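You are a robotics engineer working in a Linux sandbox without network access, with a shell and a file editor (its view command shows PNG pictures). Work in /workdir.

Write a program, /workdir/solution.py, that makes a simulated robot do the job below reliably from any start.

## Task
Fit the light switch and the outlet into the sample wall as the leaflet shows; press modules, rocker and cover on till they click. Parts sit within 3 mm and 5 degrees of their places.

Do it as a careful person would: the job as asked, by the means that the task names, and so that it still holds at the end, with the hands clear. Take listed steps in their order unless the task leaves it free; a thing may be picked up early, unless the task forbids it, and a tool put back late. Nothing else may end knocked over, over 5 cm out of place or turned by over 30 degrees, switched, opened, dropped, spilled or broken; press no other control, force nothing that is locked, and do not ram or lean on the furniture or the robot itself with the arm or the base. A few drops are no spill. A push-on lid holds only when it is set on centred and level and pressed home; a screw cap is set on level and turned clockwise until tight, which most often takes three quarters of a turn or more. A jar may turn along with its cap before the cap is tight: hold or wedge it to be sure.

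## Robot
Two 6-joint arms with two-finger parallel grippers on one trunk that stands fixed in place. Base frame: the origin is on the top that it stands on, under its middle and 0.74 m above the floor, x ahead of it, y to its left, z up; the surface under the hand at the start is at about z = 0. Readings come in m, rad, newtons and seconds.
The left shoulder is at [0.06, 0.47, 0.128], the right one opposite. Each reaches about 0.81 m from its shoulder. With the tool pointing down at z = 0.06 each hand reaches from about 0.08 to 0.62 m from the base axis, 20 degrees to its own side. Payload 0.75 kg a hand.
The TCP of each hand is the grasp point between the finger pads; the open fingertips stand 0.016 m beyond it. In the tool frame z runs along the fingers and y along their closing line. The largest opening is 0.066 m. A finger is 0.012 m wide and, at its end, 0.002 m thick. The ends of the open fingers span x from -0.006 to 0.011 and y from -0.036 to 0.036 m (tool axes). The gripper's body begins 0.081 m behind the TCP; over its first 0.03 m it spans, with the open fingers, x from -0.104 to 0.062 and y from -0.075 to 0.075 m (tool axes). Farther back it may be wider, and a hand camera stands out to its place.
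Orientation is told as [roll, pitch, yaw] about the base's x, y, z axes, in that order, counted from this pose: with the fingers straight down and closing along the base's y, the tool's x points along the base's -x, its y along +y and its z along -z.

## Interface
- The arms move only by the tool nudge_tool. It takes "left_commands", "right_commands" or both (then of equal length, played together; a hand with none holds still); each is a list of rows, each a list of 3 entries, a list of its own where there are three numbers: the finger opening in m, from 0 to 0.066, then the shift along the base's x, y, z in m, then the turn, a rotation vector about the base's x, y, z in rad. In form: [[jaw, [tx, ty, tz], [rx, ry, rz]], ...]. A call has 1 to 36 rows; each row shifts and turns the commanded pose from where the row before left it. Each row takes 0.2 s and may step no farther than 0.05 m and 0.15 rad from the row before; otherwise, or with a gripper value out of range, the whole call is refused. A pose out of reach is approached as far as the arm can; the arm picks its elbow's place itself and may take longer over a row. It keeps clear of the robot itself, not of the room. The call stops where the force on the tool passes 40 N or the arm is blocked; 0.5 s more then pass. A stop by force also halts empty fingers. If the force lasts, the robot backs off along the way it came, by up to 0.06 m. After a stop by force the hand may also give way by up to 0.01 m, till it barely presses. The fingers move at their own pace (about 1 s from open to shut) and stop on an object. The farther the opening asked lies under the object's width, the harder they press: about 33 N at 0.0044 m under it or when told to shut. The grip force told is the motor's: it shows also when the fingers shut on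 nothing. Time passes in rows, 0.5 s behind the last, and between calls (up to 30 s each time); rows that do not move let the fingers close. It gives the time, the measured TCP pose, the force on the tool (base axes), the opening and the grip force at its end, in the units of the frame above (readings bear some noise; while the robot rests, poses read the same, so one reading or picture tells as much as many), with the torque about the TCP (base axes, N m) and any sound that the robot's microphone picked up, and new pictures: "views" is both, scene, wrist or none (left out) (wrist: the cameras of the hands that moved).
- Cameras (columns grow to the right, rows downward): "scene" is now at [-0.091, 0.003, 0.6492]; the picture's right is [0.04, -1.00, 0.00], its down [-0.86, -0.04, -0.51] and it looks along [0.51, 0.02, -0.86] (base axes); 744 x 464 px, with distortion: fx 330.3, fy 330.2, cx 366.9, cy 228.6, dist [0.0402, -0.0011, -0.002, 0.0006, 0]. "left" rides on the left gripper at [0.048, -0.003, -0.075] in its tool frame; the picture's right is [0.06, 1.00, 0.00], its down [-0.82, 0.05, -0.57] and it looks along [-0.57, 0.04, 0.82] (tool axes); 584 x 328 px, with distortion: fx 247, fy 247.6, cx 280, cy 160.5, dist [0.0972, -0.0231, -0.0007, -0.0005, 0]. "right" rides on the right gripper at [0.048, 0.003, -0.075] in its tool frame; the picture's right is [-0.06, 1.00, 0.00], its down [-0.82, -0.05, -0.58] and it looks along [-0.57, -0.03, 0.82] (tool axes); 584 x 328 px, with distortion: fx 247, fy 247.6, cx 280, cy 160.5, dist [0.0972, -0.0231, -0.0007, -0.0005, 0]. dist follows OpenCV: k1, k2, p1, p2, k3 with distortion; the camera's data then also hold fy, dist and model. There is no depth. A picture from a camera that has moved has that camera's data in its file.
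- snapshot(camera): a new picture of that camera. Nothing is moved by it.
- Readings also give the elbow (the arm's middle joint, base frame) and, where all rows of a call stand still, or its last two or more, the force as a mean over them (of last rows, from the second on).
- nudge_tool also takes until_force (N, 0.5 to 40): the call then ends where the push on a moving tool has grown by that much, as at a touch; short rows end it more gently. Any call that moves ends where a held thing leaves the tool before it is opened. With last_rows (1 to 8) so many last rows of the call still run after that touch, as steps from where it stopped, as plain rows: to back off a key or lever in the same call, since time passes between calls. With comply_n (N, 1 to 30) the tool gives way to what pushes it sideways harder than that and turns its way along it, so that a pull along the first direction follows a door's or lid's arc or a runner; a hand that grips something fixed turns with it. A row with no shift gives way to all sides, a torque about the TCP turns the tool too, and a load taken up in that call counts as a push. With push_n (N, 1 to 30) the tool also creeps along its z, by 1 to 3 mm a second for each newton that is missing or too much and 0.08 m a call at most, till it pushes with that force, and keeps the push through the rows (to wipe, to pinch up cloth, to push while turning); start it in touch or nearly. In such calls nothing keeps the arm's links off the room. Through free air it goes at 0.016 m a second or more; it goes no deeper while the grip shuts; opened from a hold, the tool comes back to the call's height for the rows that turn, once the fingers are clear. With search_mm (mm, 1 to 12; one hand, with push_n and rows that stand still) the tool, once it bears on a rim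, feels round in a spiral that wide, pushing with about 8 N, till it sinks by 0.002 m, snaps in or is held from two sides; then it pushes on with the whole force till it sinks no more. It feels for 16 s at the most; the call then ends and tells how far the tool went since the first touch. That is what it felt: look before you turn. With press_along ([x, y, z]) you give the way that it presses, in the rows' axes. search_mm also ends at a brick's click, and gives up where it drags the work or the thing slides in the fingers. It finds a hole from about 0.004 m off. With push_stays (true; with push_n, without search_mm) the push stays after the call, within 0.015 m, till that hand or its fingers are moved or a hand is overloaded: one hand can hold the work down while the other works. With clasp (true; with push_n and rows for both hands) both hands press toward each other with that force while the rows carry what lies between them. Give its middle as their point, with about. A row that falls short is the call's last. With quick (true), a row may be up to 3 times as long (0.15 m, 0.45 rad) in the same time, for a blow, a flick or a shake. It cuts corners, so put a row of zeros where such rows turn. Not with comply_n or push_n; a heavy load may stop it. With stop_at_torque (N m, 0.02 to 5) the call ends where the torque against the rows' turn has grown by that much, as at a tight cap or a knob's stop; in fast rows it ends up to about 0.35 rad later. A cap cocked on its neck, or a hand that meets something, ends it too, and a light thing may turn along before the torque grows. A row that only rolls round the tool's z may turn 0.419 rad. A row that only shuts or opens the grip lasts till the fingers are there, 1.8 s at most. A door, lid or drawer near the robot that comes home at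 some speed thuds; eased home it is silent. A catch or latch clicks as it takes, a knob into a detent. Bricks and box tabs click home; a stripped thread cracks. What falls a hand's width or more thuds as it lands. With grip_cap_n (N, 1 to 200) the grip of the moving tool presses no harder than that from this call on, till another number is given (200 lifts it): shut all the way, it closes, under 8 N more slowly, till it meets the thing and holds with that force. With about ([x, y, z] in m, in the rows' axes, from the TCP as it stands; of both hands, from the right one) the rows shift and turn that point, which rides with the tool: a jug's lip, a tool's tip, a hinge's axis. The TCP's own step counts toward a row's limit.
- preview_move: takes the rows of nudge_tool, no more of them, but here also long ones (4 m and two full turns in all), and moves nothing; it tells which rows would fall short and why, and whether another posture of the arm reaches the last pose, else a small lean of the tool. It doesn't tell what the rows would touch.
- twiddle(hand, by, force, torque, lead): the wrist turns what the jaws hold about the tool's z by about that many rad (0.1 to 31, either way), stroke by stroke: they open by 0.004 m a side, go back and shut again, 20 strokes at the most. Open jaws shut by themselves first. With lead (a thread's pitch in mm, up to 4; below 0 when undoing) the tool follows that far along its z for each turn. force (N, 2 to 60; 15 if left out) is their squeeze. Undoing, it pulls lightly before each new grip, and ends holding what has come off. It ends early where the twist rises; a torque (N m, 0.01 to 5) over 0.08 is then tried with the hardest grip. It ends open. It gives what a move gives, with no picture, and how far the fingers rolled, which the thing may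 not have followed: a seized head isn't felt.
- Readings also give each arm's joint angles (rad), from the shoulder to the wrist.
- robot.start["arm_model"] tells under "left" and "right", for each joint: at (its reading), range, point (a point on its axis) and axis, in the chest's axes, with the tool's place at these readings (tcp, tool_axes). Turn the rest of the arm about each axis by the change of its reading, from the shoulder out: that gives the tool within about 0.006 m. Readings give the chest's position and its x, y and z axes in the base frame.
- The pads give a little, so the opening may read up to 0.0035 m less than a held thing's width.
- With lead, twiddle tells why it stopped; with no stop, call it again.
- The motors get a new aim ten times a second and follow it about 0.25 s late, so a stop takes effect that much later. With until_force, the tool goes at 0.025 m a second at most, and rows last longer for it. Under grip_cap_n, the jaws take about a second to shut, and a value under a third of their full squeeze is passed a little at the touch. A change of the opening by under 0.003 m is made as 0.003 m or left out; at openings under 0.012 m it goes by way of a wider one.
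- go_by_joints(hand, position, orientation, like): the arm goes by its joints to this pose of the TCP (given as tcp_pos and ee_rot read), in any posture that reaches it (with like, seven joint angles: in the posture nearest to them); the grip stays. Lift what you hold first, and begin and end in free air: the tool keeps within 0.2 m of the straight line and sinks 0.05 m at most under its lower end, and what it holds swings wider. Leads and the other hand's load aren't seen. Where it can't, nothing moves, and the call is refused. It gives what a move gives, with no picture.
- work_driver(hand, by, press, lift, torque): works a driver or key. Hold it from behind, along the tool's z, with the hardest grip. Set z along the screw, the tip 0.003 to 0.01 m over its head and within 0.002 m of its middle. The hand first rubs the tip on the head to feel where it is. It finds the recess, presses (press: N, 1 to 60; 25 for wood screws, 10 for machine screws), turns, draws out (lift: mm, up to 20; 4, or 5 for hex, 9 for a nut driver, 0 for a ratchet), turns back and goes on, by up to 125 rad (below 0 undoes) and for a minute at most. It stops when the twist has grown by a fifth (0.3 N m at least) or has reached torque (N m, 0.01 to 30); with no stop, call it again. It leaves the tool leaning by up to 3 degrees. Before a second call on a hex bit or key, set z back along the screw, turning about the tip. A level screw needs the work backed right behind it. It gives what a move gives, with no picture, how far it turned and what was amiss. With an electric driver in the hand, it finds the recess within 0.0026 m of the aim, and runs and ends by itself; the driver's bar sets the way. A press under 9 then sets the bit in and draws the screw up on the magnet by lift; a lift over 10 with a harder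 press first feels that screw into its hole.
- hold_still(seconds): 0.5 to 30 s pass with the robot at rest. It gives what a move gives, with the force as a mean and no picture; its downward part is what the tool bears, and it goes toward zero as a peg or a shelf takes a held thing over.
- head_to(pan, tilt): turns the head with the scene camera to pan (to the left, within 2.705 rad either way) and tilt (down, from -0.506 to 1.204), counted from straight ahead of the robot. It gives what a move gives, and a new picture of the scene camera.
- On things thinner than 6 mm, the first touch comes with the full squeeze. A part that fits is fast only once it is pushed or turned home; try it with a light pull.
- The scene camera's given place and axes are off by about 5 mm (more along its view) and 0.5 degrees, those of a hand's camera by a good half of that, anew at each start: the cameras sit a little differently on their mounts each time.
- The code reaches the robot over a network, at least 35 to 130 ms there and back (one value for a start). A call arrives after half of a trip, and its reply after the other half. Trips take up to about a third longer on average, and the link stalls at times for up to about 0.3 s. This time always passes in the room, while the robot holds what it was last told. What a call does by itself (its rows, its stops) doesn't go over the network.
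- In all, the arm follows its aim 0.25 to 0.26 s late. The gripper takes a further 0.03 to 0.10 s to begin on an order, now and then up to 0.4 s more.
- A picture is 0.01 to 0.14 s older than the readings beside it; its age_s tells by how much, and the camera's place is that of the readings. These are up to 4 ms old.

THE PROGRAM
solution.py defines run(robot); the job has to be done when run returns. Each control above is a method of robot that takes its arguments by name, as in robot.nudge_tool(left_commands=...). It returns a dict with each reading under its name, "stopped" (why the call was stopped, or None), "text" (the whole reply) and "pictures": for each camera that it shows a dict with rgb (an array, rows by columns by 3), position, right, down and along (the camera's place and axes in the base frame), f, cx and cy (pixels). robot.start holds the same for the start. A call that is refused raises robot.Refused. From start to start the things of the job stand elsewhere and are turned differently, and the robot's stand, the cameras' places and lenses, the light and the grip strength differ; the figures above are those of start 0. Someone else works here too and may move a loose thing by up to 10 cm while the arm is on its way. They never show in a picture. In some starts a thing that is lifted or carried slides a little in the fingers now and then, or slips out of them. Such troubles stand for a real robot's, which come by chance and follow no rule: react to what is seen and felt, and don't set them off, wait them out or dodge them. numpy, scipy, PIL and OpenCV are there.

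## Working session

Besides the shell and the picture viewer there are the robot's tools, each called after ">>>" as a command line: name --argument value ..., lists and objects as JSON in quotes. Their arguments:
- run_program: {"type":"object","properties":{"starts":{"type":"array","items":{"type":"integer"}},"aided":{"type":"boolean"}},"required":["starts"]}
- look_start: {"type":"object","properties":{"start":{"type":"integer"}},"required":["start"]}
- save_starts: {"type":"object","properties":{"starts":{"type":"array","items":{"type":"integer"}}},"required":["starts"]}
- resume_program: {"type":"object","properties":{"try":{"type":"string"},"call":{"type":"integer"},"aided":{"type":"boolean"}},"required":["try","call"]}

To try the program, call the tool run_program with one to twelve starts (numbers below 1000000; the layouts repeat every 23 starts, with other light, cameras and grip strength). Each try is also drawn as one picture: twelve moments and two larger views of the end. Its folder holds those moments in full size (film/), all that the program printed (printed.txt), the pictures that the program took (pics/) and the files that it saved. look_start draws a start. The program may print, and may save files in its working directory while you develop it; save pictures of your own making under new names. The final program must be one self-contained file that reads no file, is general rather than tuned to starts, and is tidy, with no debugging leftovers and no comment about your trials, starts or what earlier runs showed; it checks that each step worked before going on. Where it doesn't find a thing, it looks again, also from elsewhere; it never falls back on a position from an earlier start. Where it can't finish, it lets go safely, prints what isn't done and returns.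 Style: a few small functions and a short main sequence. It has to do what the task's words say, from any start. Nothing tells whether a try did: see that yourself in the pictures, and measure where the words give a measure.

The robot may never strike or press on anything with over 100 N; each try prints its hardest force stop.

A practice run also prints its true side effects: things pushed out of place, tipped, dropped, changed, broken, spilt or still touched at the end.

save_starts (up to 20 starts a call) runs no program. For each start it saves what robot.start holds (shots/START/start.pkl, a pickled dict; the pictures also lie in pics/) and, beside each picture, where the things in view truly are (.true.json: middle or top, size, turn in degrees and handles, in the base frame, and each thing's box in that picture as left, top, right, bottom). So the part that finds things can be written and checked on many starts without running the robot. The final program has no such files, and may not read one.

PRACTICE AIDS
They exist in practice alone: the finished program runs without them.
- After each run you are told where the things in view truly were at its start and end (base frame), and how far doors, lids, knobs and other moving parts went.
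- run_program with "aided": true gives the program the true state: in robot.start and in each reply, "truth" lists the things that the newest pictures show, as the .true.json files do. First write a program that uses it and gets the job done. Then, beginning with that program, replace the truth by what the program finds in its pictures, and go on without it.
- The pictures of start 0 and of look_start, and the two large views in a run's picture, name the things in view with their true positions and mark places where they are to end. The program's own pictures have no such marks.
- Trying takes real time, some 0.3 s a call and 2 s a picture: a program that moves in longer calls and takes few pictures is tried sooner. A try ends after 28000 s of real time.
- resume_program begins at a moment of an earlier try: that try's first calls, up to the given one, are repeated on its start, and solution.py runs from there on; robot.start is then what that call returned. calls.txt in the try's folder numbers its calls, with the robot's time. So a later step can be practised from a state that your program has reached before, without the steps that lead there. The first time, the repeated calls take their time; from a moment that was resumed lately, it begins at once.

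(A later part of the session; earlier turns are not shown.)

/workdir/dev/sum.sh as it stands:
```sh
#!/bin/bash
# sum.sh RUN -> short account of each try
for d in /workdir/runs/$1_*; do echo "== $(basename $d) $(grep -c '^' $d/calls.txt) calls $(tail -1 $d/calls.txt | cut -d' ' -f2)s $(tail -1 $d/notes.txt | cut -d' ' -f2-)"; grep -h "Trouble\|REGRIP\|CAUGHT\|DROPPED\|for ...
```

```bash
cd /workdir && W=110 dev/sum.sh 035 | grep -v "wall is not seen" | head -90; grep -v "settle\|lower\|spot " runs/035_start41/notes.txt | sed -n '/fetch outlet/,$p' | head -34 | cut -c1-150
```

```text
== 035_start33 276 calls 376.1s real 326 cpu 11
[24]   REGRIP [ 0.26  1.64  1.92  0.34 -0.05 -0.03]
== 035_start34 418 calls 543.0s real 504 cpu 40
[16] DROPPED outlet module [ 309.65 -297.73   89.04]
[49] CAUGHT cover [-0.01  0.51 -7.05  0.7  -0.75  0.04]
[50] CAUGHT cover [-0.19  0.26 -7.62  1.52 -0.96 -0.01]
[51] CAUGHT cover [ 0.35  0.03 -7.19  1.21 -0.14 -0.19]
[52] CAUGHT cover [-0.11  0.72 -7.37  1.99 -0.69 -0.01]
[53] CAUGHT cover [ 0.15  0.51 -7.04  0.56 -0.16 -0.06]
[53] Trouble: the cover does not go into its opening
== 035_start36 325 calls 526.6s real 463 cpu 77
[10] DROPPED switch module [335.47  99.41  89.26]
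[17] Trouble: the switch module is not where it was seen
[29] DROPPED switch module [296.   -13.9   58.21]
== 035_start37 440 calls 559.2s real 500 cpu 17
[7] Trouble: the switch module is not where it was seen
[37] CAUGHT rocker [-0.71 -0.55 -8.18  2.28 -3.16 -0.02]
[38] CAUGHT rocker [-0.45 -1.37 -7.8   2.71 -2.39  0.08]
[39] CAUGHT rocker [-0.84 -0.77 -7.74  2.26 -3.08 -0.36]
[40] CAUGHT rocker [-1.07 -0.76 -7.9   2.72 -2.42 -0.3 ]
[41] CAUGHT rocker [-0.33 -0.45 -8.12  3.02 -2.99  0.02]
[41] Trouble: the rocker does not go into its opening
== 035_start38 665 calls 979.5s real 871 cpu 120
[40] Trouble: the outlet module is not where it was seen
[49] Trouble: the fingers missed the outlet module
[63] CAUGHT outlet module [ -0.59   1.25 -25.9   -0.8   -0.6    0.28]
[81] DROPPED rocker [178.75 -29.01  45.58]
[96] Trouble: the cover is not where it was seen
[103] CAUGHT cover [-0.07 -0.1  -7.04 -0.56 -0.38  0.  ]
[104] CAUGHT cover [-0.01 -0.03 -6.81 -1.26 -0.79 -0.02]
[105] CAUGHT cover [ -0.4    0.15 -12.68  -0.55  -0.1   -0.09]
[106] CAUGHT cover [-0.36  0.24 -6.78 -1.18 -0.63 -0.1 ]
[107] CAUGHT cover [-0.66  0.33 -6.73 -1.11 -1.12 -0.41]
[107] Trouble: the cover does not go into its opening
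[112] DROPPED cover [301.67 115.01  94.44]
== 035_start39 471 calls 600.5s real 561 cpu 15
[42] CAUGHT cover [ 0.13  0.14 -6.84  1.12 -0.73 -0.18]
[43] CAUGHT cover [ 0.01 -0.15 -6.55  1.17 -0.15 -0.04]
[44] CAUGHT cover [-0.1   1.41 -8.95  0.19  0.08  0.11]
[45] CAUGHT cover [ 0.22 -0.65 -7.76  0.86  0.23 -0.11]
[46] CAUGHT cover [ 0.52  0.35 -7.29 -0.27 -0.49  0.51]
[46] Trouble: the cover does not go into its opening
[52] CAUGHT cover [ 0.26  0.36 -7.12 -1.14 -0.57 -0.32]
[53] CAUGHT cover [-0.16  0.16 -6.83 -0.42 -0.19  0.01]
[54] CAUGHT cover [-0.42  0.63 -6.89 -0.65 -0.01  0.03]
== 035_start40 335 calls 448.0s real 391 cpu 26
[22] DROPPED frame [199.92 139.05  84.  ]
[52] CAUGHT cover [ 0.21  0.5  -6.64  1.66 -0.67  0.07]
== 035_start41 458 calls 509.0s real 466 cpu 24
[85]   !! left None stopped in row 2 (left hand): the force on the tool passed its limit at 40 N (the readings
[85] Trouble: stopped in row 2 (left hand): the force on the tool passed its limit at 40 N (the readings are f
[85] Not fitted or not clicked home: outlet module, frame, rocker, cover
== 035_start42 312 calls 400.1s real 344 cpu 19
[13] Trouble: the outlet module is not where it was seen
[37] CAUGHT rocker [-0.96 -0.9  -7.35  2.39 -3.36 -0.15]
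[37]   !! right None stopped in row 3 (right hand): the force on the tool passed its limit at 44 N (the readin
[37] Trouble: stopped in row 3 (right hand): the force on the tool passed its limit at 44 N (the readings are 
[37] DROPPED rocker [305.92  -6.69  67.21]
[46] CAUGHT cover [ 0.03  0.05 -7.95  1.46 -0.24 -0.15]
== 035_start44 258 calls 333.7s real 286 cpu 10
== 035_start45 362 calls 608.5s real 529 cpu 92
[10] DROPPED switch module [298.99  -6.01  68.84]
[24] DROPPED switch module [ 330.95 -446.11   17.83]
[47] Trouble: the frame is not where it was seen
== 035_start53 312 calls 447.0s real 393 cpu 17
[25] Trouble: the rocker is not where it was seen
[27] Trouble: the rocker is not where it was seen
[29] Trouble: the rocker is not where it was seen
[31] Trouble: the rocker is not where it was seen
[33] Trouble: the rocker is not where it was seen
[49] CAUGHT cover [ 0.3   0.09 -7.17  0.96 -1.27  0.05]
[50] CAUGHT cover [ 0.9  -0.22 -7.69  1.46 -1.38 -0.27]
[13] fetch outlet module left [0.43 0.53] 85.2
[14]   see outlet module [(0.63, 0.07), (0.97, 1.0)] [-4.18  3.1   0.45  1.98 -0.09 92.31]
[15]   see outlet module [(0.86, 1.0)] [ 2.12 -0.82  0.32 -0.29 -0.35  0.79]
[16]   see outlet module [(0.84, 1.0)] [ 0.44 -0.04  0.19 -0.39 -0.12  0.26]
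[16]   width 0.045 0.046 [-0.48 -0.43  0.03 -0.42 -0.04 -0.04]
[16]   way out [-0. -0. -0.]
[17]   held 0.88 [ 1.05  0.18 -0.02  0.37  0.85  0.  ] [  1.47   0.18 -28.39]
[18]   held 0.85 [-0.12  0.07  0.05 -0.04 -0.36 -0.02] [  1.36   0.26 -28.34]
[18]   wall 0.75 44 [ 0.5  13.58  1.13  0.11  0.64 -0.6 ] [0.27 1.52 0.56 2.17 0.64 0.34]
[19]   held 0.9 [ 0.12 -0.15 -0.13 -0.28 -0.31  0.01] [  1.48   0.11 -28.46]
[19]   wall 0.3 87 [ 0.11 -0.36 -0.19 -0.04 -0.01  0.19] [0.5  0.57 0.23 0.66 0.42 0.32]
[19] Trouble: the wall is not seen from the hand
[19] fetch outlet module left [0.49 0.53] 119.9
[20]   see outlet module [(0.99, 1.0), (0.51, 0.12)] [ 0.17  2.91  0.04  0.83  0.4  -0.49]
[21]   see outlet module [(0.96, 1.0)] [ 1.77 -0.71  0.21  0.13 -0.21  0.72]
[22]   see outlet module [(0.97, 1.0)] [-0.01 -0.01 -0.08 -0.17 -0.09  0.07]
[22]   width 0.045 0.046 [-0.34 -1.14  0.38 -0.25 -0.09 -0.18]
[22]   way out [-0. -0. -0.]
[23]   held 0.97 [-0.77  0.05 -0.22 -0.1  -0.11 -0.08] [  0.49   0.05 -28.23]
[24]   held 0.89 [-0.17 -0.04 -0.19 -0.02  0.54 -0.11] [  0.32   0.01 -28.42]
[24]   wall 0.7 46 [ 0.05 12.11 -0.74 -0.13  0.03 -0.22] [0.36 1.57 0.6  2.38 0.65 0.33]
[25]   held 0.93 [ 0.24 -0.11  0.15 -0.22 -0.35  0.12] [  0.55  -0.1  -28.27]
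[25]   wall 0.35 88 [-0.2   0.89 -0.12  0.04 -0.06  0.38] [0.46 0.56 0.27 0.66 0.43 0.32]
[25] Trouble: the wall is not seen from the hand
[25] fetch outlet module left [0.49 0.53] 154.2
[26]   see outlet module [(0.97, 1.0), (0.61, 0.14)] [ 6.93 17.5   0.77  0.47  0.2  -0.57]
[27]   see outlet module [(0.93, 1.0)] [ 2.13 -1.02 -0.16  0.38 -0.25  0.85]
[28]   see outlet module [(0.98, 1.0)] [ 0.13 -0.18 -0.09 -0.04  0.13  0.1 ]
[28]   width 0.045 0.046 [-1.37  0.86  0.02  0.44  0.22 -0.09]
[28]   way out [-0. -0. -0.]
[29]   held 0.92 [ 0.9   0.01  0.12 -0.19  0.56  0.59] [ -0.2    0.01 -28.25]
[30]   held 0.86 [-0.06 -0.05 -0.17 -0.04  0.32 -0.05] [ -0.25  -0.04 -28.42]
[30]   wall 0.93 28 [  0.36 -11.99   0.33   0.07   0.26   0.2 ] [8.   1.61 0.3  2.45 0.64 0.33]
[31]   held 0.94 [-0.03 -0.01  0.03  0.   -0.11  0.05] [ -0.29  -0.05 -28.39]
```

```bash
cd /workdir && wc -l src/*.py && cat src/a_geom.py
```

```text
  280 src/a_geom.py
  272 src/b_vision.py
  259 src/c_hand.py
  230 src/d_bench.py
  510 src/e_steps.py
 1551 total
"""Fit the light switch and the outlet into the sample wall, in the leaflet's order.

The scene camera finds the things roughly. All fine work is steered by the hand
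cameras: outlines of the wall and the parts are fitted to each picture, so a part
is lined up with its seat whatever the arm's own readings say.
Poses are 4 x 4 matrices in metres; the shapes below are given in millimetres.
"""
from contextlib import suppress
from dataclasses import dataclass, replace
from itertools import product, takewhile

import cv2
import numpy as np
from numpy.linalg import inv, norm
from scipy.spatial.transform import Rotation

MM, DEG, QUARTER = 1e-3, np.pi / 180, np.pi / 2


class Trouble(Exception):
    """A step did not work out and has to be tried afresh."""


class Stopped(Trouble):
    """The robot ended a move early."""


# ---------------------------------------------------------------- poses

def pose(position=(0, 0, 0), yaw=0.0, turn=None):
    T = np.eye(4)
    T[:3, 3] = position
    T[:3, :3] = Rotation.from_rotvec((0, 0, yaw) if turn is None else turn).as_matrix()
    return T


def up(height):
    return pose((0, 0, height))


def apply(T, points):
    return points @ T[:3, :3].T + T[:3, 3]


def turn_of(T):
    return Rotation.from_matrix(T[:3, :3]).as_rotvec()


def yaw_of(T):
    return np.arctan2(T[1, 0] - T[0, 1], T[0, 0] + T[1, 1])


def tilt_of(T):
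    return np.arccos(min(T[2, 2], 1.0))


def wrap(angle, period=2 * np.pi):
    return (angle + period / 2) % period - period / 2


def levelled(T, height):
    return pose((T[0, 3], T[1, 3], height), yaw_of(T))


def difference(a, b):
    """Shift and turn, in base axes, that lead from pose a to pose b."""
    return np.r_[b[:3, 3] - a[:3, 3], turn_of(b @ inv(a))]


def displaced(T, change):
    """Pose T after a shift and a turn in base axes."""
    return pose(T[:3, 3] + change[:3], turn=change[3:]) @ pose(turn=turn_of(T))


# ---------------------------------------------------------------- shapes
# An edge point is a row: place, direction (the inside lies to its left), the range
# of slants at which it shows (above 0: seen from its outside), and how the inside
# differs from the outside in brightness and blueness.

ALWAYS, FACING, AVERTED = (-99, 99), (0, 99), (-99, 0)
BLUER, WARMER, DARKER, BRIGHTER, RED, BRASS = (0, 1), (0, -1), (-1, 0), (1, 0), (-1, -0.5), (0.5, -0.5)


def line(a, b, contrast, shows=ALWAYS, step=2.0):
    a, b = np.array(a, float), np.array(b, float)
    count = max(int(norm(b - a) / step), 1)
    places = a + np.outer((np.arange(count) + 0.5) / count, b - a)
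    return np.c_[places * MM, np.tile([*(b - a) / norm(b - a), *shows, *contrast], (count, 1))]


def rectangle(half, z, contrast, shows=ALWAYS, at=(0, 0), corner=3.0, step=2.0):
    (w, h), (x, y), c = half, at, corner
    sides = [(c - w, -h, w - c, -h), (w, c - h, w, h - c), (w - c, h, c - w, h), (-w, h - c, -w, c - h)]
    return np.vstack([line((x + x0, y + y0, z), (x + x1, y + y1, z), contrast, shows, step)
                      for x0, y0, x1, y1 in sides])


def slab(half, bottom, top, contrast, **options):
    """Outline of a block: the lower edges of its near sides, the upper of its far ones."""
    return np.vstack([rectangle(half, bottom, contrast, FACING, **options),
                      rectangle(half, top, contrast, AVERTED, **options)])


def trough(half, top, valley, contrast, shows):
    """Outline of a square top that dips to a valley along x."""
    h, near_top = half, top - (top - valley) * 3 / half
    sides = [((3 - h, -h, top), (h - 3, -h, top)), ((h, 3 - h, near_top), (h, 0, valley)),
             ((h, 0, valley), (h, h - 3, near_top))]
    return np.vstack([line(*np.multiply(ends, (s, s, 1)), contrast, shows) for s in (1, -1) for ends in sides])


def circle(radius, z, contrast, at=(0, 0), count=12):
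    angles = np.arange(count) * 2 * np.pi / count
    c, s = np.cos(angles), np.sin(angles)
    return np.c_[(at[0] + radius * c) * MM, (at[1] + radius * s) * MM, np.full(count, z * MM),
                 -s, c, np.tile([0, *ALWAYS, *contrast], (count, 1))]


def block(half, bottom, top, at=(0, 0)):
    return np.array([[at[0] - half[0], at[1] - half[1], bottom], [at[0] + half[0], at[1] + half[1], top]]) * MM


def box_area(w, h, x0=0):
    """Area of a box, or of the two boxes at -x0 and x0."""
    return lambda x, y: (abs(abs(x) - x0) < w) & (abs(y) < h)


def band_area(w, h, width):
    return lambda x, y: box_area(w + width, h + width)(x, y) & ~box_area(w, h)(x, y)


def ring(outer, inner, bottom, top):
    """Blocks round an oblong well."""
    (w, h), (x, y) = np.subtract(outer, inner) / 2, np.add(outer, inner) / 2
    bars = [bar for side in (1, -1) for bar in (((outer[0], h), (0, side * y)), ((w, outer[1]), (side * x, 0)))]
    return [block(half, bottom, top, at) for half, at in bars]


@dataclass(eq=False)
class Thing:
    """Its x runs along the wall's long side when it is fitted; z = 0 is its foot."""
    name: str
    half: tuple             # half length and width
    top: float              # height
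    rim: list               # edges against the background, with their contrast on wood
    marks: list             # edges within it
    blocks: list            # its body
    patches: list           # (colour, area) as seen from above
    foot: list = ()         # more rim edges, which vanish once it is fitted
    key: list = ()          # edges that tell its x from its y
    grip_z: float = 0       # height of the fingertips on it
    grip_widths: tuple = ()  # width between the fingers along its y and its x, 0 if unfit
    seat: tuple = ()        # place of its foot on the wall
    entry: float = 0        # height over the seat at which it meets the opening's rim
    hover: float = 0        # height over the seat at which it is lined up
    lean: tuple = (0, 0)    # its slope along x and y, in degrees, that lets one corner enter first
    push: float = 0         # steps of force, in N, that slide that corner up against the opening's sides
    depth: float = 0        # how far past the rim it goes while it is held
    room: float = 11        # how far the fingers may open beside it in its seat
    press_at: tuple = ()    # opening and height of the fingertips that press it till it clicks
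    back: "Thing" = None    # the same thing upside down

    @property
    def faces(self):
        return (self, self.back) if self.back else (self,)

    @property
    def turns(self):
        """The turns about its middle that leave its outline the same, but may be told apart."""
        return (0, QUARTER) if self.key else (0,)

    @property
    def corners(self):
        return np.array(list(product(*zip(np.min(self.blocks, (0, 1)), np.max(self.blocks, (0, 1))))))

    def edges(self, on_wood=True):
        rim = np.vstack([*self.rim, *self.foot])
        rim[:, 8:] *= on_wood
        return np.vstack([rim, *self.marks, *self.key])


WALL_HEIGHT = 0.0525
BAYS = ((-35.5, 0), (35.5, 0))
LETTERING = (
    [line((x + s * 0.95, -58 - s * 2.5, 0), (x + s * 0.95, -58 + s * 2.5, 0), DARKER, step=1.6)
     for x in (-38.65, -32.95, -18.25, -12.25, 21.8, 27.5, 33.15, 38.65, 46.25, 56.75) for s in (-1, 1)]
    + [line((x + 3, -53.6, 0), (x - 3, -53.6, 0), DARKER, step=1.2) for x in (-32.9, 33.1, 48.7, 56.7)])
SLOTS = [rectangle((6, 1.4), 27.7, DARKER, at=(0, y), corner=0.5) for y in (-30.1, 30.1)]
MODULE_BACK = Thing(
    "module's back", (35, 35), 36,
    rim=[slab((35, 35), 8.3, 9, BLUER, corner=4)], marks=[], key=[slab((25.7, 22.7), 9, 32.8, DARKER, corner=4)],
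    blocks=[block((35, 35), 8.3, 9), block((25.7, 22.7), 0, 33)], patches=[("dark", box_area(21, 18))],
    grip_z=17, grip_widths=(46, 0))
ROCKER_BACK = Thing(
    "rocker's back", (27.5, 27.5), 11,
    rim=[rectangle((27.5, 27.5), 11, BLUER)], marks=[], key=[rectangle((24.5, 23.5), 11, DARKER)],
    blocks=[block((27.5, 27.5), 0, 11)], patches=[("neutral", box_area(26, 26))], grip_z=1, grip_widths=(55, 55))
COVER_BACK = Thing(
    "cover's back", (27.5, 27.5), 20,
    rim=[rectangle((27.5, 27.5), 9.2, BLUER)], marks=[circle(20, 18.8, BRIGHTER, count=40)],
    key=[rectangle((24.5, 23.5), 9.2, DARKER)],
    blocks=[block((27.5, 27.5), 0, 9.2), *[block(half, 0, 18.8) for half in ((20, 9), (16, 16), (9, 20))]],
    patches=[("neutral", box_area(26, 26))], grip_z=1, grip_widths=(55, 55))
MODULE = dict(half=(35, 35), top=36, rim=[slab((35, 35), 27, 27.7, BLUER, corner=4)], back=MODULE_BACK,
              grip_z=28.4, grip_widths=(46, 48), entry=26, hover=31, depth=4)

WALL = Thing(
    "wall", (120, 75), 0,
    rim=[slab((119.8, 74.9), -12.5, 0, BLUER, step=4)],
    marks=[*[rectangle((26.4, 23.4), 0, RED, at=bay, corner=5) for bay in BAYS], *LETTERING,
           *[circle(3.8, 0, DARKER, (x, y)) for x in (-103.1, 103.1) for y in (-50, 50)]],
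    blocks=[block((120, 75), -WALL_HEIGHT / MM, 0)],
    patches=[("pale", band_area(68, 30, 42)), ("red", box_area(22, 16, 35.5)), ("wood", band_area(126, 81, 10))])
SWITCH = Thing(
    "switch module", **MODULE, seat=(-35.5, 0, -26.1), press_at=(2, 36),
    marks=[slab((23.9, 23), 27.7, 34.6, BLUER)], key=[rectangle((11.1, 14.1), 36, WARMER, corner=2), *SLOTS],
    blocks=[block((35, 35), 26.5, 27.7), block((24, 23), 0, 35)],
    patches=[("blue", band_area(14, 14, 8)), ("neutral", band_area(25, 25, 7)), ("wood", band_area(40, 40, 8))])
OUTLET = Thing(
    "outlet module", **MODULE, seat=(35.5, 0, -26.1), press_at=(2, 19.8),
    marks=[slab((24, 23), 27.7, 35.1, DARKER)],
    key=[*[circle(3.5, 19.8, BRASS, (x, 0), 16) for x in (-9.5, 9.5)], *SLOTS],
    blocks=[*ring((35, 35), 23, 26.5, 27.7), *ring((24, 23), 17.5, 0, 35)],
    patches=[("dark", box_area(21, 21)), ("neutral", band_area(25, 25, 7)), ("wood", band_area(40, 40, 8))])
FRAME = Thing(
    "frame", (76, 40.5), 10.5,
    rim=[slab((76, 40.4), 0, 10.2, BLUER, corner=5, step=3)],
    foot=[rectangle(half, z, WARMER, shows, at=bay) for bay in BAYS for half, z, shows in
          (((24.5, 23.5), 0, AVERTED), ((24.5, 23.5), 2.1, FACING), ((27.9, 27.9), 10.5, (0.65, 99)))],
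    marks=[rectangle((27.9, 27.9), 10.5, DARKER, (-99, 0.2), at=bay) for bay in BAYS],
    blocks=[*ring((76, 40.5), (63.5, 28), 0, 10.5), block((7.5, 28), 0, 10.5),
            *ring((64, 28), (60, 23.5), 0, 2.6), block((11, 28), 0, 2.6)],
    patches=[("neutral", band_area(65, 30, 9)), ("neutral", box_area(6, 28)), ("wood", box_area(18, 18, 35.5)),
             ("wood", band_area(84, 48, 8))],
    grip_z=4.8, grip_widths=(0, 15), seat=(0, 0, 1.8), entry=7.1, hover=14.5, lean=(0.8, 2), push=0.7,
    depth=4, room=4)
ROCKER = Thing(
    "rocker", (27.5, 27.5), 11,
    rim=[trough(27.5, 11, 9.05, BLUER, AVERTED)], foot=[rectangle((27.5, 27.5), 0, BLUER, FACING)],
    marks=[trough(27.5, 11, 9.05, BRIGHTER, (0.4, 99))],
    key=[rectangle((15.1, 0.8), 9.6, RED, corner=0.5)], blocks=[block((27.5, 27.5), 0, 9.5)],
    patches=[("pale", box_area(15, 15)), ("pale", band_area(17, 17, 8)), ("wood", band_area(33, 33, 8))],
    grip_z=4.5, grip_widths=(55, 55), seat=(-35.5, 0, 4), entry=8.3, hover=16, lean=(-3, -3), push=1.2,
    depth=2, press_at=(20, 11), back=ROCKER_BACK)
COVER = Thing(
    "cover", (27.5, 27.5), 20,
    rim=[rectangle((27.5, 27.5), 20, BLUER, AVERTED)], foot=[rectangle((27.3, 27.3), 10.8, BLUER, FACING)],
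    marks=[rectangle((27.5, 27.5), 20, BRIGHTER, (0.4, 99)), circle(19.1, 20, DARKER, count=40)],
    key=[circle(2.5, 2, DARKER, (x, 0), 10) for x in (-9.5, 9.5)],
    blocks=[*ring((27.5, 27.5), 18.5, 11, 20), block((17, 17), 0, 1)],
    patches=[("grey", box_area(12, 12)), ("pale", band_area(19, 19, 7)), ("wood", band_area(33, 33, 8))],
    grip_z=13.5, grip_widths=(55, 55), seat=(35.5, 0, -6), entry=7.3, hover=20, depth=1.5, press_at=(44, 20),
    back=COVER_BACK)
PARTS = (SWITCH, OUTLET, FRAME, ROCKER, COVER)
BACKS = (MODULE_BACK, ROCKER_BACK, COVER_BACK)


def wall_with(parts):
    """The wall with these parts in their seats, as one thing."""
    marks, blocks = list(WALL.marks), []
    for part in parts:
        covered = FRAME in parts and part in (SWITCH, OUTLET)
        edges = np.vstack(part.key) if covered else replace(part, foot=()).edges(on_wood=False)
        marks.append(edges + np.r_[part.seat, np.zeros(7)] * MM)
        blocks += [corners + np.array(part.seat) * MM for corners in part.blocks]
    return replace(WALL, marks=marks, blocks=blocks)


def finger_edges(opening):
    """Outline of the fingertips from the hand camera; x points away from the camera."""
    edges = []
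    for side in (1, -1):
        y = opening / MM / 2
        for ends, step in ((((-3.5, y, 0), (3.5, y, 0)), 0.5),
                           (((5.7, y + 0.2, 2), (15.6, y + 2.9, 30)), 2),
                           (((-9.55, y + 10.6, 22), (-5.4, y + 2.4, 2)), 1.5)):
            a, b = (np.array(ends) * (1, side, 1))[::side]
            edges.append(line(a, b, DARKER, step=step))
    return np.vstack(edges)
```

```bash
cd /workdir && cat src/b_vision.py
```

```text
# ---------------------------------------------------------------- seeing

def tones(colours):
    """Brightness and blueness on a log scale, which shadows and colour casts only shift."""
    c = np.maximum(colours, 0) + 8
    return np.stack([np.log(c.mean(-1)), np.log(c[..., 2] / c[..., 0])], -1)


def hidden(points, eye, blocks, margin):
    """Which points have one of the blocks, grown by a margin, between them and the eye."""
    result = np.zeros(len(points), bool)
    ray = eye - points + 1e-9
    for low, high in blocks:
        a, b = (low - (margin, margin, 0) - points) / ray, (high + margin - points) / ray
        result |= np.maximum(a, b).min(1) > np.maximum(np.minimum(a, b).max(1), 0.004)
    return result


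def camera_pose(picture):
    T = pose(picture["position"])
    axes = np.transpose([picture["right"], picture["down"], picture["along"]])
    T[:3, :3] = Rotation.from_matrix(axes).as_matrix()
    return T


class View:
    """A picture with its camera; `blind` marks pixels that must not be trusted."""

    def __init__(self, picture, camera=None):
        self.pose = camera_pose(picture) if camera is None else camera
        self.image = cv2.GaussianBlur(picture["rgb"].astype(np.float32), (0, 0), 0.7)
        self.focus = np.array([picture["f"], picture.get("fy", picture["f"])])
        self.centre = np.array([picture["cx"], picture["cy"]])
        self.lens = picture.get("dist", np.zeros(5))
        self.size = np.array(self.image.shape[1::-1])
        self.blind = np.ones(self.image.shape[:2], np.uint8)
        self.blind[3:-3, 3:-3] = 0

    def pixels(self, T, points):
        """Pixels of points that are given in the frame T."""
        p = apply(inv(self.pose) @ T, points)
        x, y = (p[..., i] / np.maximum(p[..., 2], 1e-3) for i in (0, 1))
        k1, k2, p1, p2, k3 = self.lens
        r = np.minimum(x * x + y * y, 2.5)
        gain = 1 + r * (k1 + r * (k2 + r * k3))
        return self.centre + self.focus * np.stack([x * gain + 2 * p1 * x * y + p2 * (r + 2 * x * x),
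                                                    y * gain + 2 * p2 * x * y + p1 * (r + 2 * y * y)], -1)

    def lookup(self, layer, pixels):
        index = np.clip(pixels + 0.5, 0, self.size - 1).astype(int)
        return layer[index[..., 1], index[..., 0]]

    def colours(self, pixels):
        grid = pixels.astype(np.float32)
        return cv2.remap(self.image, grid[..., 0], grid[..., 1], cv2.INTER_CUBIC, borderMode=cv2.BORDER_REPLICATE)

    def ignore(self, T, corners, margin=4):
        """Distrust the pixels of the convex body with these corners."""
        hull = cv2.convexHull(np.clip(self.pixels(T, corners), -4000, 4000).astype(np.int32))
        cv2.fillPoly(self.blind, [hull], 1)
        cv2.polylines(self.blind, [hull], True, 1, 2 * margin)

    def outline(self, T, edges):
        """Pixels of edge points, with the directions along and out of the edge."""
        at = self.pixels(T, edges[:, :3])
        along = self.pixels(T, edges[:, :3] + 1e-4 * edges[:, 3:6]) - at
        along /= norm(along, axis=1, keepdims=True) + 1e-12
        return at, along, np.c_[-along[:, 1], along[:, 0]]

    def visible(self, T, edges, blocks=(), cover=None):
        """Which edge points should show; `cover` is a (thing, pose) that may hide them."""
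        points, eye = edges[:, :3], (inv(T) @ self.pose)[:3, 3]
        slant = np.cross(eye - points, edges[:, 3:6])[:, 2] / (eye - points)[:, 2]
        seen = (edges[:, 6] <= slant) & (slant <= edges[:, 7]) & ~hidden(points, eye, blocks, -0.6 * MM)
        if cover:
            into = inv(cover[1])
            seen &= ~hidden(apply(into @ T, points), (into @ self.pose)[:3, 3], cover[0].blocks, 1.5 * MM)
        return seen & (self.lookup(self.blind, self.pixels(T, points)) == 0)


def contrast_of(step, edges):
    """How well steps of tone agree with the contrast that each edge should have."""
    return np.where(edges[..., 8:].any(-1), (step * edges[..., 8:]).sum(-1), 0.8 * norm(step, axis=-1))


def match_edges(view, T, edges, reach):
    """For each edge point, the step of the right contrast within `reach` pixels of it."""
    at, along, out = view.outline(T, edges)
    offsets = np.arange(-reach - 2, reach + 2.01, 0.5)
    across = at[:, None] + out[:, None] * offsets[:, None]
    profile = np.mean([view.colours(across + k * along[:, None]) for k in (-1, 0, 1)], 0)
    slope = norm(profile[:, 4:-2] - profile[:, 2:-4], axis=2)
    before, here, after = slope[:, :-2], slope[:, 1:-1], slope[:, 2:]
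    tone = tones(profile)
    contrast = contrast_of(tone[:, :-8] - tone[:, 8:], edges[:, None])
    offsets = offsets[4:-4]
    score = np.minimum(contrast, 0.6) * np.sqrt(here) * np.exp(-(offsets / reach) ** 2)
    score *= (here >= before) & (here > after) & (here > 2.5) & (contrast > 0.12)
    best = np.arange(len(edges)), score.argmax(1)
    bend = np.minimum(before[best] - 2 * here[best] + after[best], -1e-6)
    offset = offsets[best[1]] + 0.25 * (before[best] - after[best]) / bend
    return at + out * offset[:, None], out, score[best] > 0


@dataclass
class Fit:
    pose: np.ndarray
    seen: np.ndarray        # edge points that should show
    found: np.ndarray       # those that do, within a pixel
    spread: np.ndarray      # uncertainty of the shift and the turn

    def share_of(self, points, least):
        """Share of these edge points that are found, counting on at least so many to show."""
        return self.found[points].sum() / max(self.seen[points].sum(), least)

    @property
    def share(self):
        return self.share_of(slice(None), 30)


def fit_edges(view, edges, guess, doubt, blocks=(), cover=None, reaches=(6, 4, 2.5, 2), pivot=0.0):
    """Refine a pose until the edges lie on the picture's; `doubt` is the guess's, in mm and degrees."""
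    stiffness = np.diag(1 / (np.array(doubt) * np.repeat([MM, DEG], 3)) ** 2)
    centre, T = up(pivot), guess
    found, normal = np.zeros(len(edges), bool), stiffness

    def moved(change):
        return T @ centre @ pose(change[:3], turn=change[3:]) @ inv(centre)

    for reach in reaches:
        seen = view.visible(T, edges, blocks, cover)
        if not seen.any():
            break
        target, out, matched = match_edges(view, T, edges[seen], reach)
        index, target, out = np.flatnonzero(seen)[matched], target[matched], out[matched]

        def miss(place):
            return ((view.pixels(place, edges[index, :3]) - target) * out).sum(1)

        for narrowing in (1, 1.5, 2, 2.5):
            error = miss(T)
            slopes = np.transpose([miss(moved(d)) - error for d in np.eye(6) * 1e-5]) / 1e-5
            scale = max(0.4 * reach / narrowing, 0.4)
            weight = (2 * scale * (1 + (error / scale) ** 2)) ** -2.0
            drift = difference(np.eye(4), inv(guess @ centre) @ T @ centre)
            normal = slopes.T @ (slopes * weight[:, None]) + stiffness
            T = moved(-np.linalg.solve(normal, slopes.T @ (weight * error) + stiffness @ drift))
        found[:] = False
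        found[index] = abs(miss(T)) < 1
    return Fit(T, seen, found & seen, np.sqrt(np.diag(inv(normal))))


def search_edges(view, edges, guess, span, rise, turn=0, count=1):
    """The few distinct poses on a grid round the guess at which the edges have the most contrast."""
    edges = edges[::len(edges) // 120 + 1]
    tone = cv2.GaussianBlur(tones(view.image), (0, 0), 1.5)
    steps = [np.arange(-(reach // 2), reach // 2 + 1) * 2 * MM for reach in (span, span, rise)]
    shifts = np.stack(np.meshgrid(*steps), -1).reshape(-1, 3)
    turned = [guess @ pose(yaw=yaw * 2 * DEG) for yaw in range(-(turn // 2), turn // 2 + 1)]
    scores = []
    for T in turned:
        out = 3.5 * view.outline(T, edges)[2]
        at = view.pixels(T, edges[:, :3] + shifts[:, None])
        contrast = contrast_of(view.lookup(tone, at - out) - view.lookup(tone, at + out), edges)
        scores.append((np.clip(contrast, -0.1, 0.5) * (view.lookup(view.blind, at) == 0)).sum(1))
    scores, best = np.array(scores), []
    for _ in range(count):
        k, i = np.unravel_index(scores.argmax(), scores.shape)
        best.append(turned[k] @ pose(shifts[i]))
        scores[:, norm(shifts - shifts[i], axis=1) < 3.5 * MM] = -np.inf
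    return best


def track(view, thing, guess, doubt=(4, 4, 4, 2, 2, 3), span=0, rise=0, turn=6, cover=None, on_wood=True):
    """Fit a thing near its guessed pose; if that fails, search over `span` and `rise` mm and `turn` degrees."""
    edges = thing.edges(on_wood)

    def fit(start):
        return fit_edges(view, edges, start, doubt, thing.blocks, cover, pivot=thing.top * MM)

    fits = [fit(guess)]
    if span and fits[0].share < 0.9:
        shown = edges[view.visible(guess, edges, thing.blocks, cover)]
        fits += map(fit, search_edges(view, shown, guess, span, rise, turn, count=4) if len(shown) else [])
    best = max(fits, key=lambda f: f.share + 0.05 * (f is fits[0]))
    return max(best, fit(best.pose), key=lambda f: f.share) if best.share < 0.9 else best


CELL = 0.0025
TABLE = np.stack(np.meshgrid(np.arange(-0.12, 0.62, CELL), np.arange(-0.64, 0.64, CELL), [0.0]), -1)[:, :, 0]


def colour_maps(view, at):
    """How much each of these pixels is of each kind of colour, judged against the table's wood."""
    known = view.lookup(view.blind, at) == 0
    colours = np.maximum(view.colours(np.clip(at, -1, view.size)), 0)
    tone = np.dstack([tones(colours), np.log(colours + 8) @ (-0.5, 1, -0.5)])
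    warm = known & (abs(tone[..., 1] + 0.72) < 0.27) & (tone[..., 0] > 4)
    bright, blue, green = np.moveaxis(tone - (np.median(tone[warm], 0) if warm.any() else 0), -1, 0)

    def above(value, limit, blur):
        return np.clip((value - limit) / blur + 0.5, 0, 1) * known

    neutral = above(blue, 0.22, 0.2)
    plain = neutral * above(-blue, -0.68, 0.15)
    return {"wood": above(-abs(blue), -0.22, 0.2), "red": above(-blue, 0.3, 0.2), "blue": above(blue, 0.66, 0.2),
            "neutral": neutral, "pale": plain * above(bright, 0.1, 0.25), "grey": plain * above(-bright, -0.25, 0.2),
            "dark": above(-bright, 0.15, 0.25) * above(blue, 0.12, 0.2) * above(-blue, -0.72, 0.15),
            "plaster": plain * above(green, -0.038, 0.02)}


def spot(view, thing, base=0.0, likely=1.0):
    """Best place for a thing's colour patches in a picture, as (score, pose)."""
    maps = colour_maps(view, view.pixels(up(base + 0.85 * thing.top * MM), TABLE))
    reach = np.ceil((np.hypot(*thing.half) + 22) * MM / CELL)
    x, y = np.meshgrid(*[np.arange(-reach, reach + 1) * CELL / MM] * 2)
    yaws = np.arange(-135, -44, 3) if thing is WALL else np.arange(0, 180, 5) if thing is FRAME else np.arange(0, 90, 6)
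    best = (0.0, None)
    for yaw in yaws * DEG:
        score = np.ones(TABLE.shape[:2]) * likely
        for colour, area in thing.patches:
            inside = area(x * np.cos(yaw) + y * np.sin(yaw), y * np.cos(yaw) - x * np.sin(yaw))
            score *= cv2.filter2D(maps[colour].astype(np.float32), -1, inside / np.float32(inside.sum()),
                                  borderType=cv2.BORDER_CONSTANT)
        if score.max() > best[0]:
            best = (score.max(), up(base) @ pose(TABLE.reshape(-1, 3)[score.argmax()], yaw))
    return best


def hunt(view, thing, middle, spread):
    """Poses, however tilted, that suit a thing's colours and edges best, within `spread` of the pose `middle`."""
    random = np.random.default_rng(0)
    maps = colour_maps(view, np.dstack(np.meshgrid(*map(np.arange, view.size))))
    spots = np.c_[random.uniform(-1, 1, (2000, 2)) * thing.half, np.full(2000, 0.9 * thing.top)]
    patches = [(maps[colour] * (1 - maps["plaster"]), spots[area(*spots.T[:2])][:20] * MM)
               for colour, area in thing.patches if colour != "wood"]
    tone = cv2.GaussianBlur(tones(view.image), (0, 0), 1.5)
    edges = random.permutation(thing.edges(on_wood=False))[:80]
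    inside, outside = (edges[:, :3] + np.cross(edges[:, 3:6], (0, 0, side * MM)) for side in (-1.6, 1.6))
    top = np.array((0, 0, thing.top * MM))

    def judge(cloud):
        """Scores of guesses; each is the place of the thing's top, its tilt and its yaw."""
        turns = Rotation.from_rotvec(cloud[:, 3:] * (1, 1, 0)) * Rotation.from_rotvec(cloud[:, 3:] * (0, 0, 1))

        def sample(layer, points):
            placed = (points - top) @ turns.inv().as_matrix() + cloud[:, None, :3]
            return view.lookup(layer, view.pixels(up(0), placed))

        sight = turns.inv().apply(view.pose[:3, 3] - cloud[:, :3])
        within = (abs(apply(inv(middle), cloud[:, :3] - turns.apply(top / 2))) < spread).all(1)
        contrast = contrast_of(sample(tone, inside) - sample(tone, outside), edges)
        return (np.clip(contrast, 0, 0.3).mean(1) * np.prod([sample(*patch).mean(1) for patch in patches], 0)
                * within * (sight[:, 2] > 0.45 * norm(sight, axis=1)))

    count = 30000
    places = apply(middle, random.uniform(-1, 1, (10 * count, 3)) * spread) + top / 2
    likely = cv2.GaussianBlur(patches[0][0], (0, 0), 10) * (view.blind == 0) + 1e-9
    weights = view.lookup(likely, view.pixels(up(0), places))
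    yaw = random.uniform(0, np.pi, count)
    axis = yaw + QUARTER * random.integers(4, size=count) + random.normal(size=count) * random.choice([0.05, 1], count)
    tilt = random.random(count) * random.choice([25 * DEG, 100 * DEG], count)
    cloud = np.c_[random.choice(places, count, p=weights / weights.sum()), tilt * np.cos(axis), tilt * np.sin(axis), yaw]
    for keep, stride in zip(np.geomspace(400, 24, 12).astype(int), np.geomspace(1.2, 0.2, 12)):
        cloud = cloud[np.argsort(-judge(cloud))]
        distinct = np.unique(cloud // (0.012, 0.012, 1, 20 * DEG, 20 * DEG, 99), axis=0, return_index=True)[1]
        cloud = cloud[np.sort(distinct)[:keep], None]
        steps = random.normal(size=(len(cloud), 24, 6)) * stride * np.repeat((4 * MM, 6 * DEG), 3)
        cloud = np.hstack([cloud, cloud + steps])
        cloud = cloud[np.arange(len(cloud)), judge(cloud.reshape(-1, 6)).reshape(len(cloud), -1).argmax(1)]
    return [pose(guess[:3], turn=(*guess[3:5], 0)) @ pose(-top, guess[5]) for guess in cloud]
```

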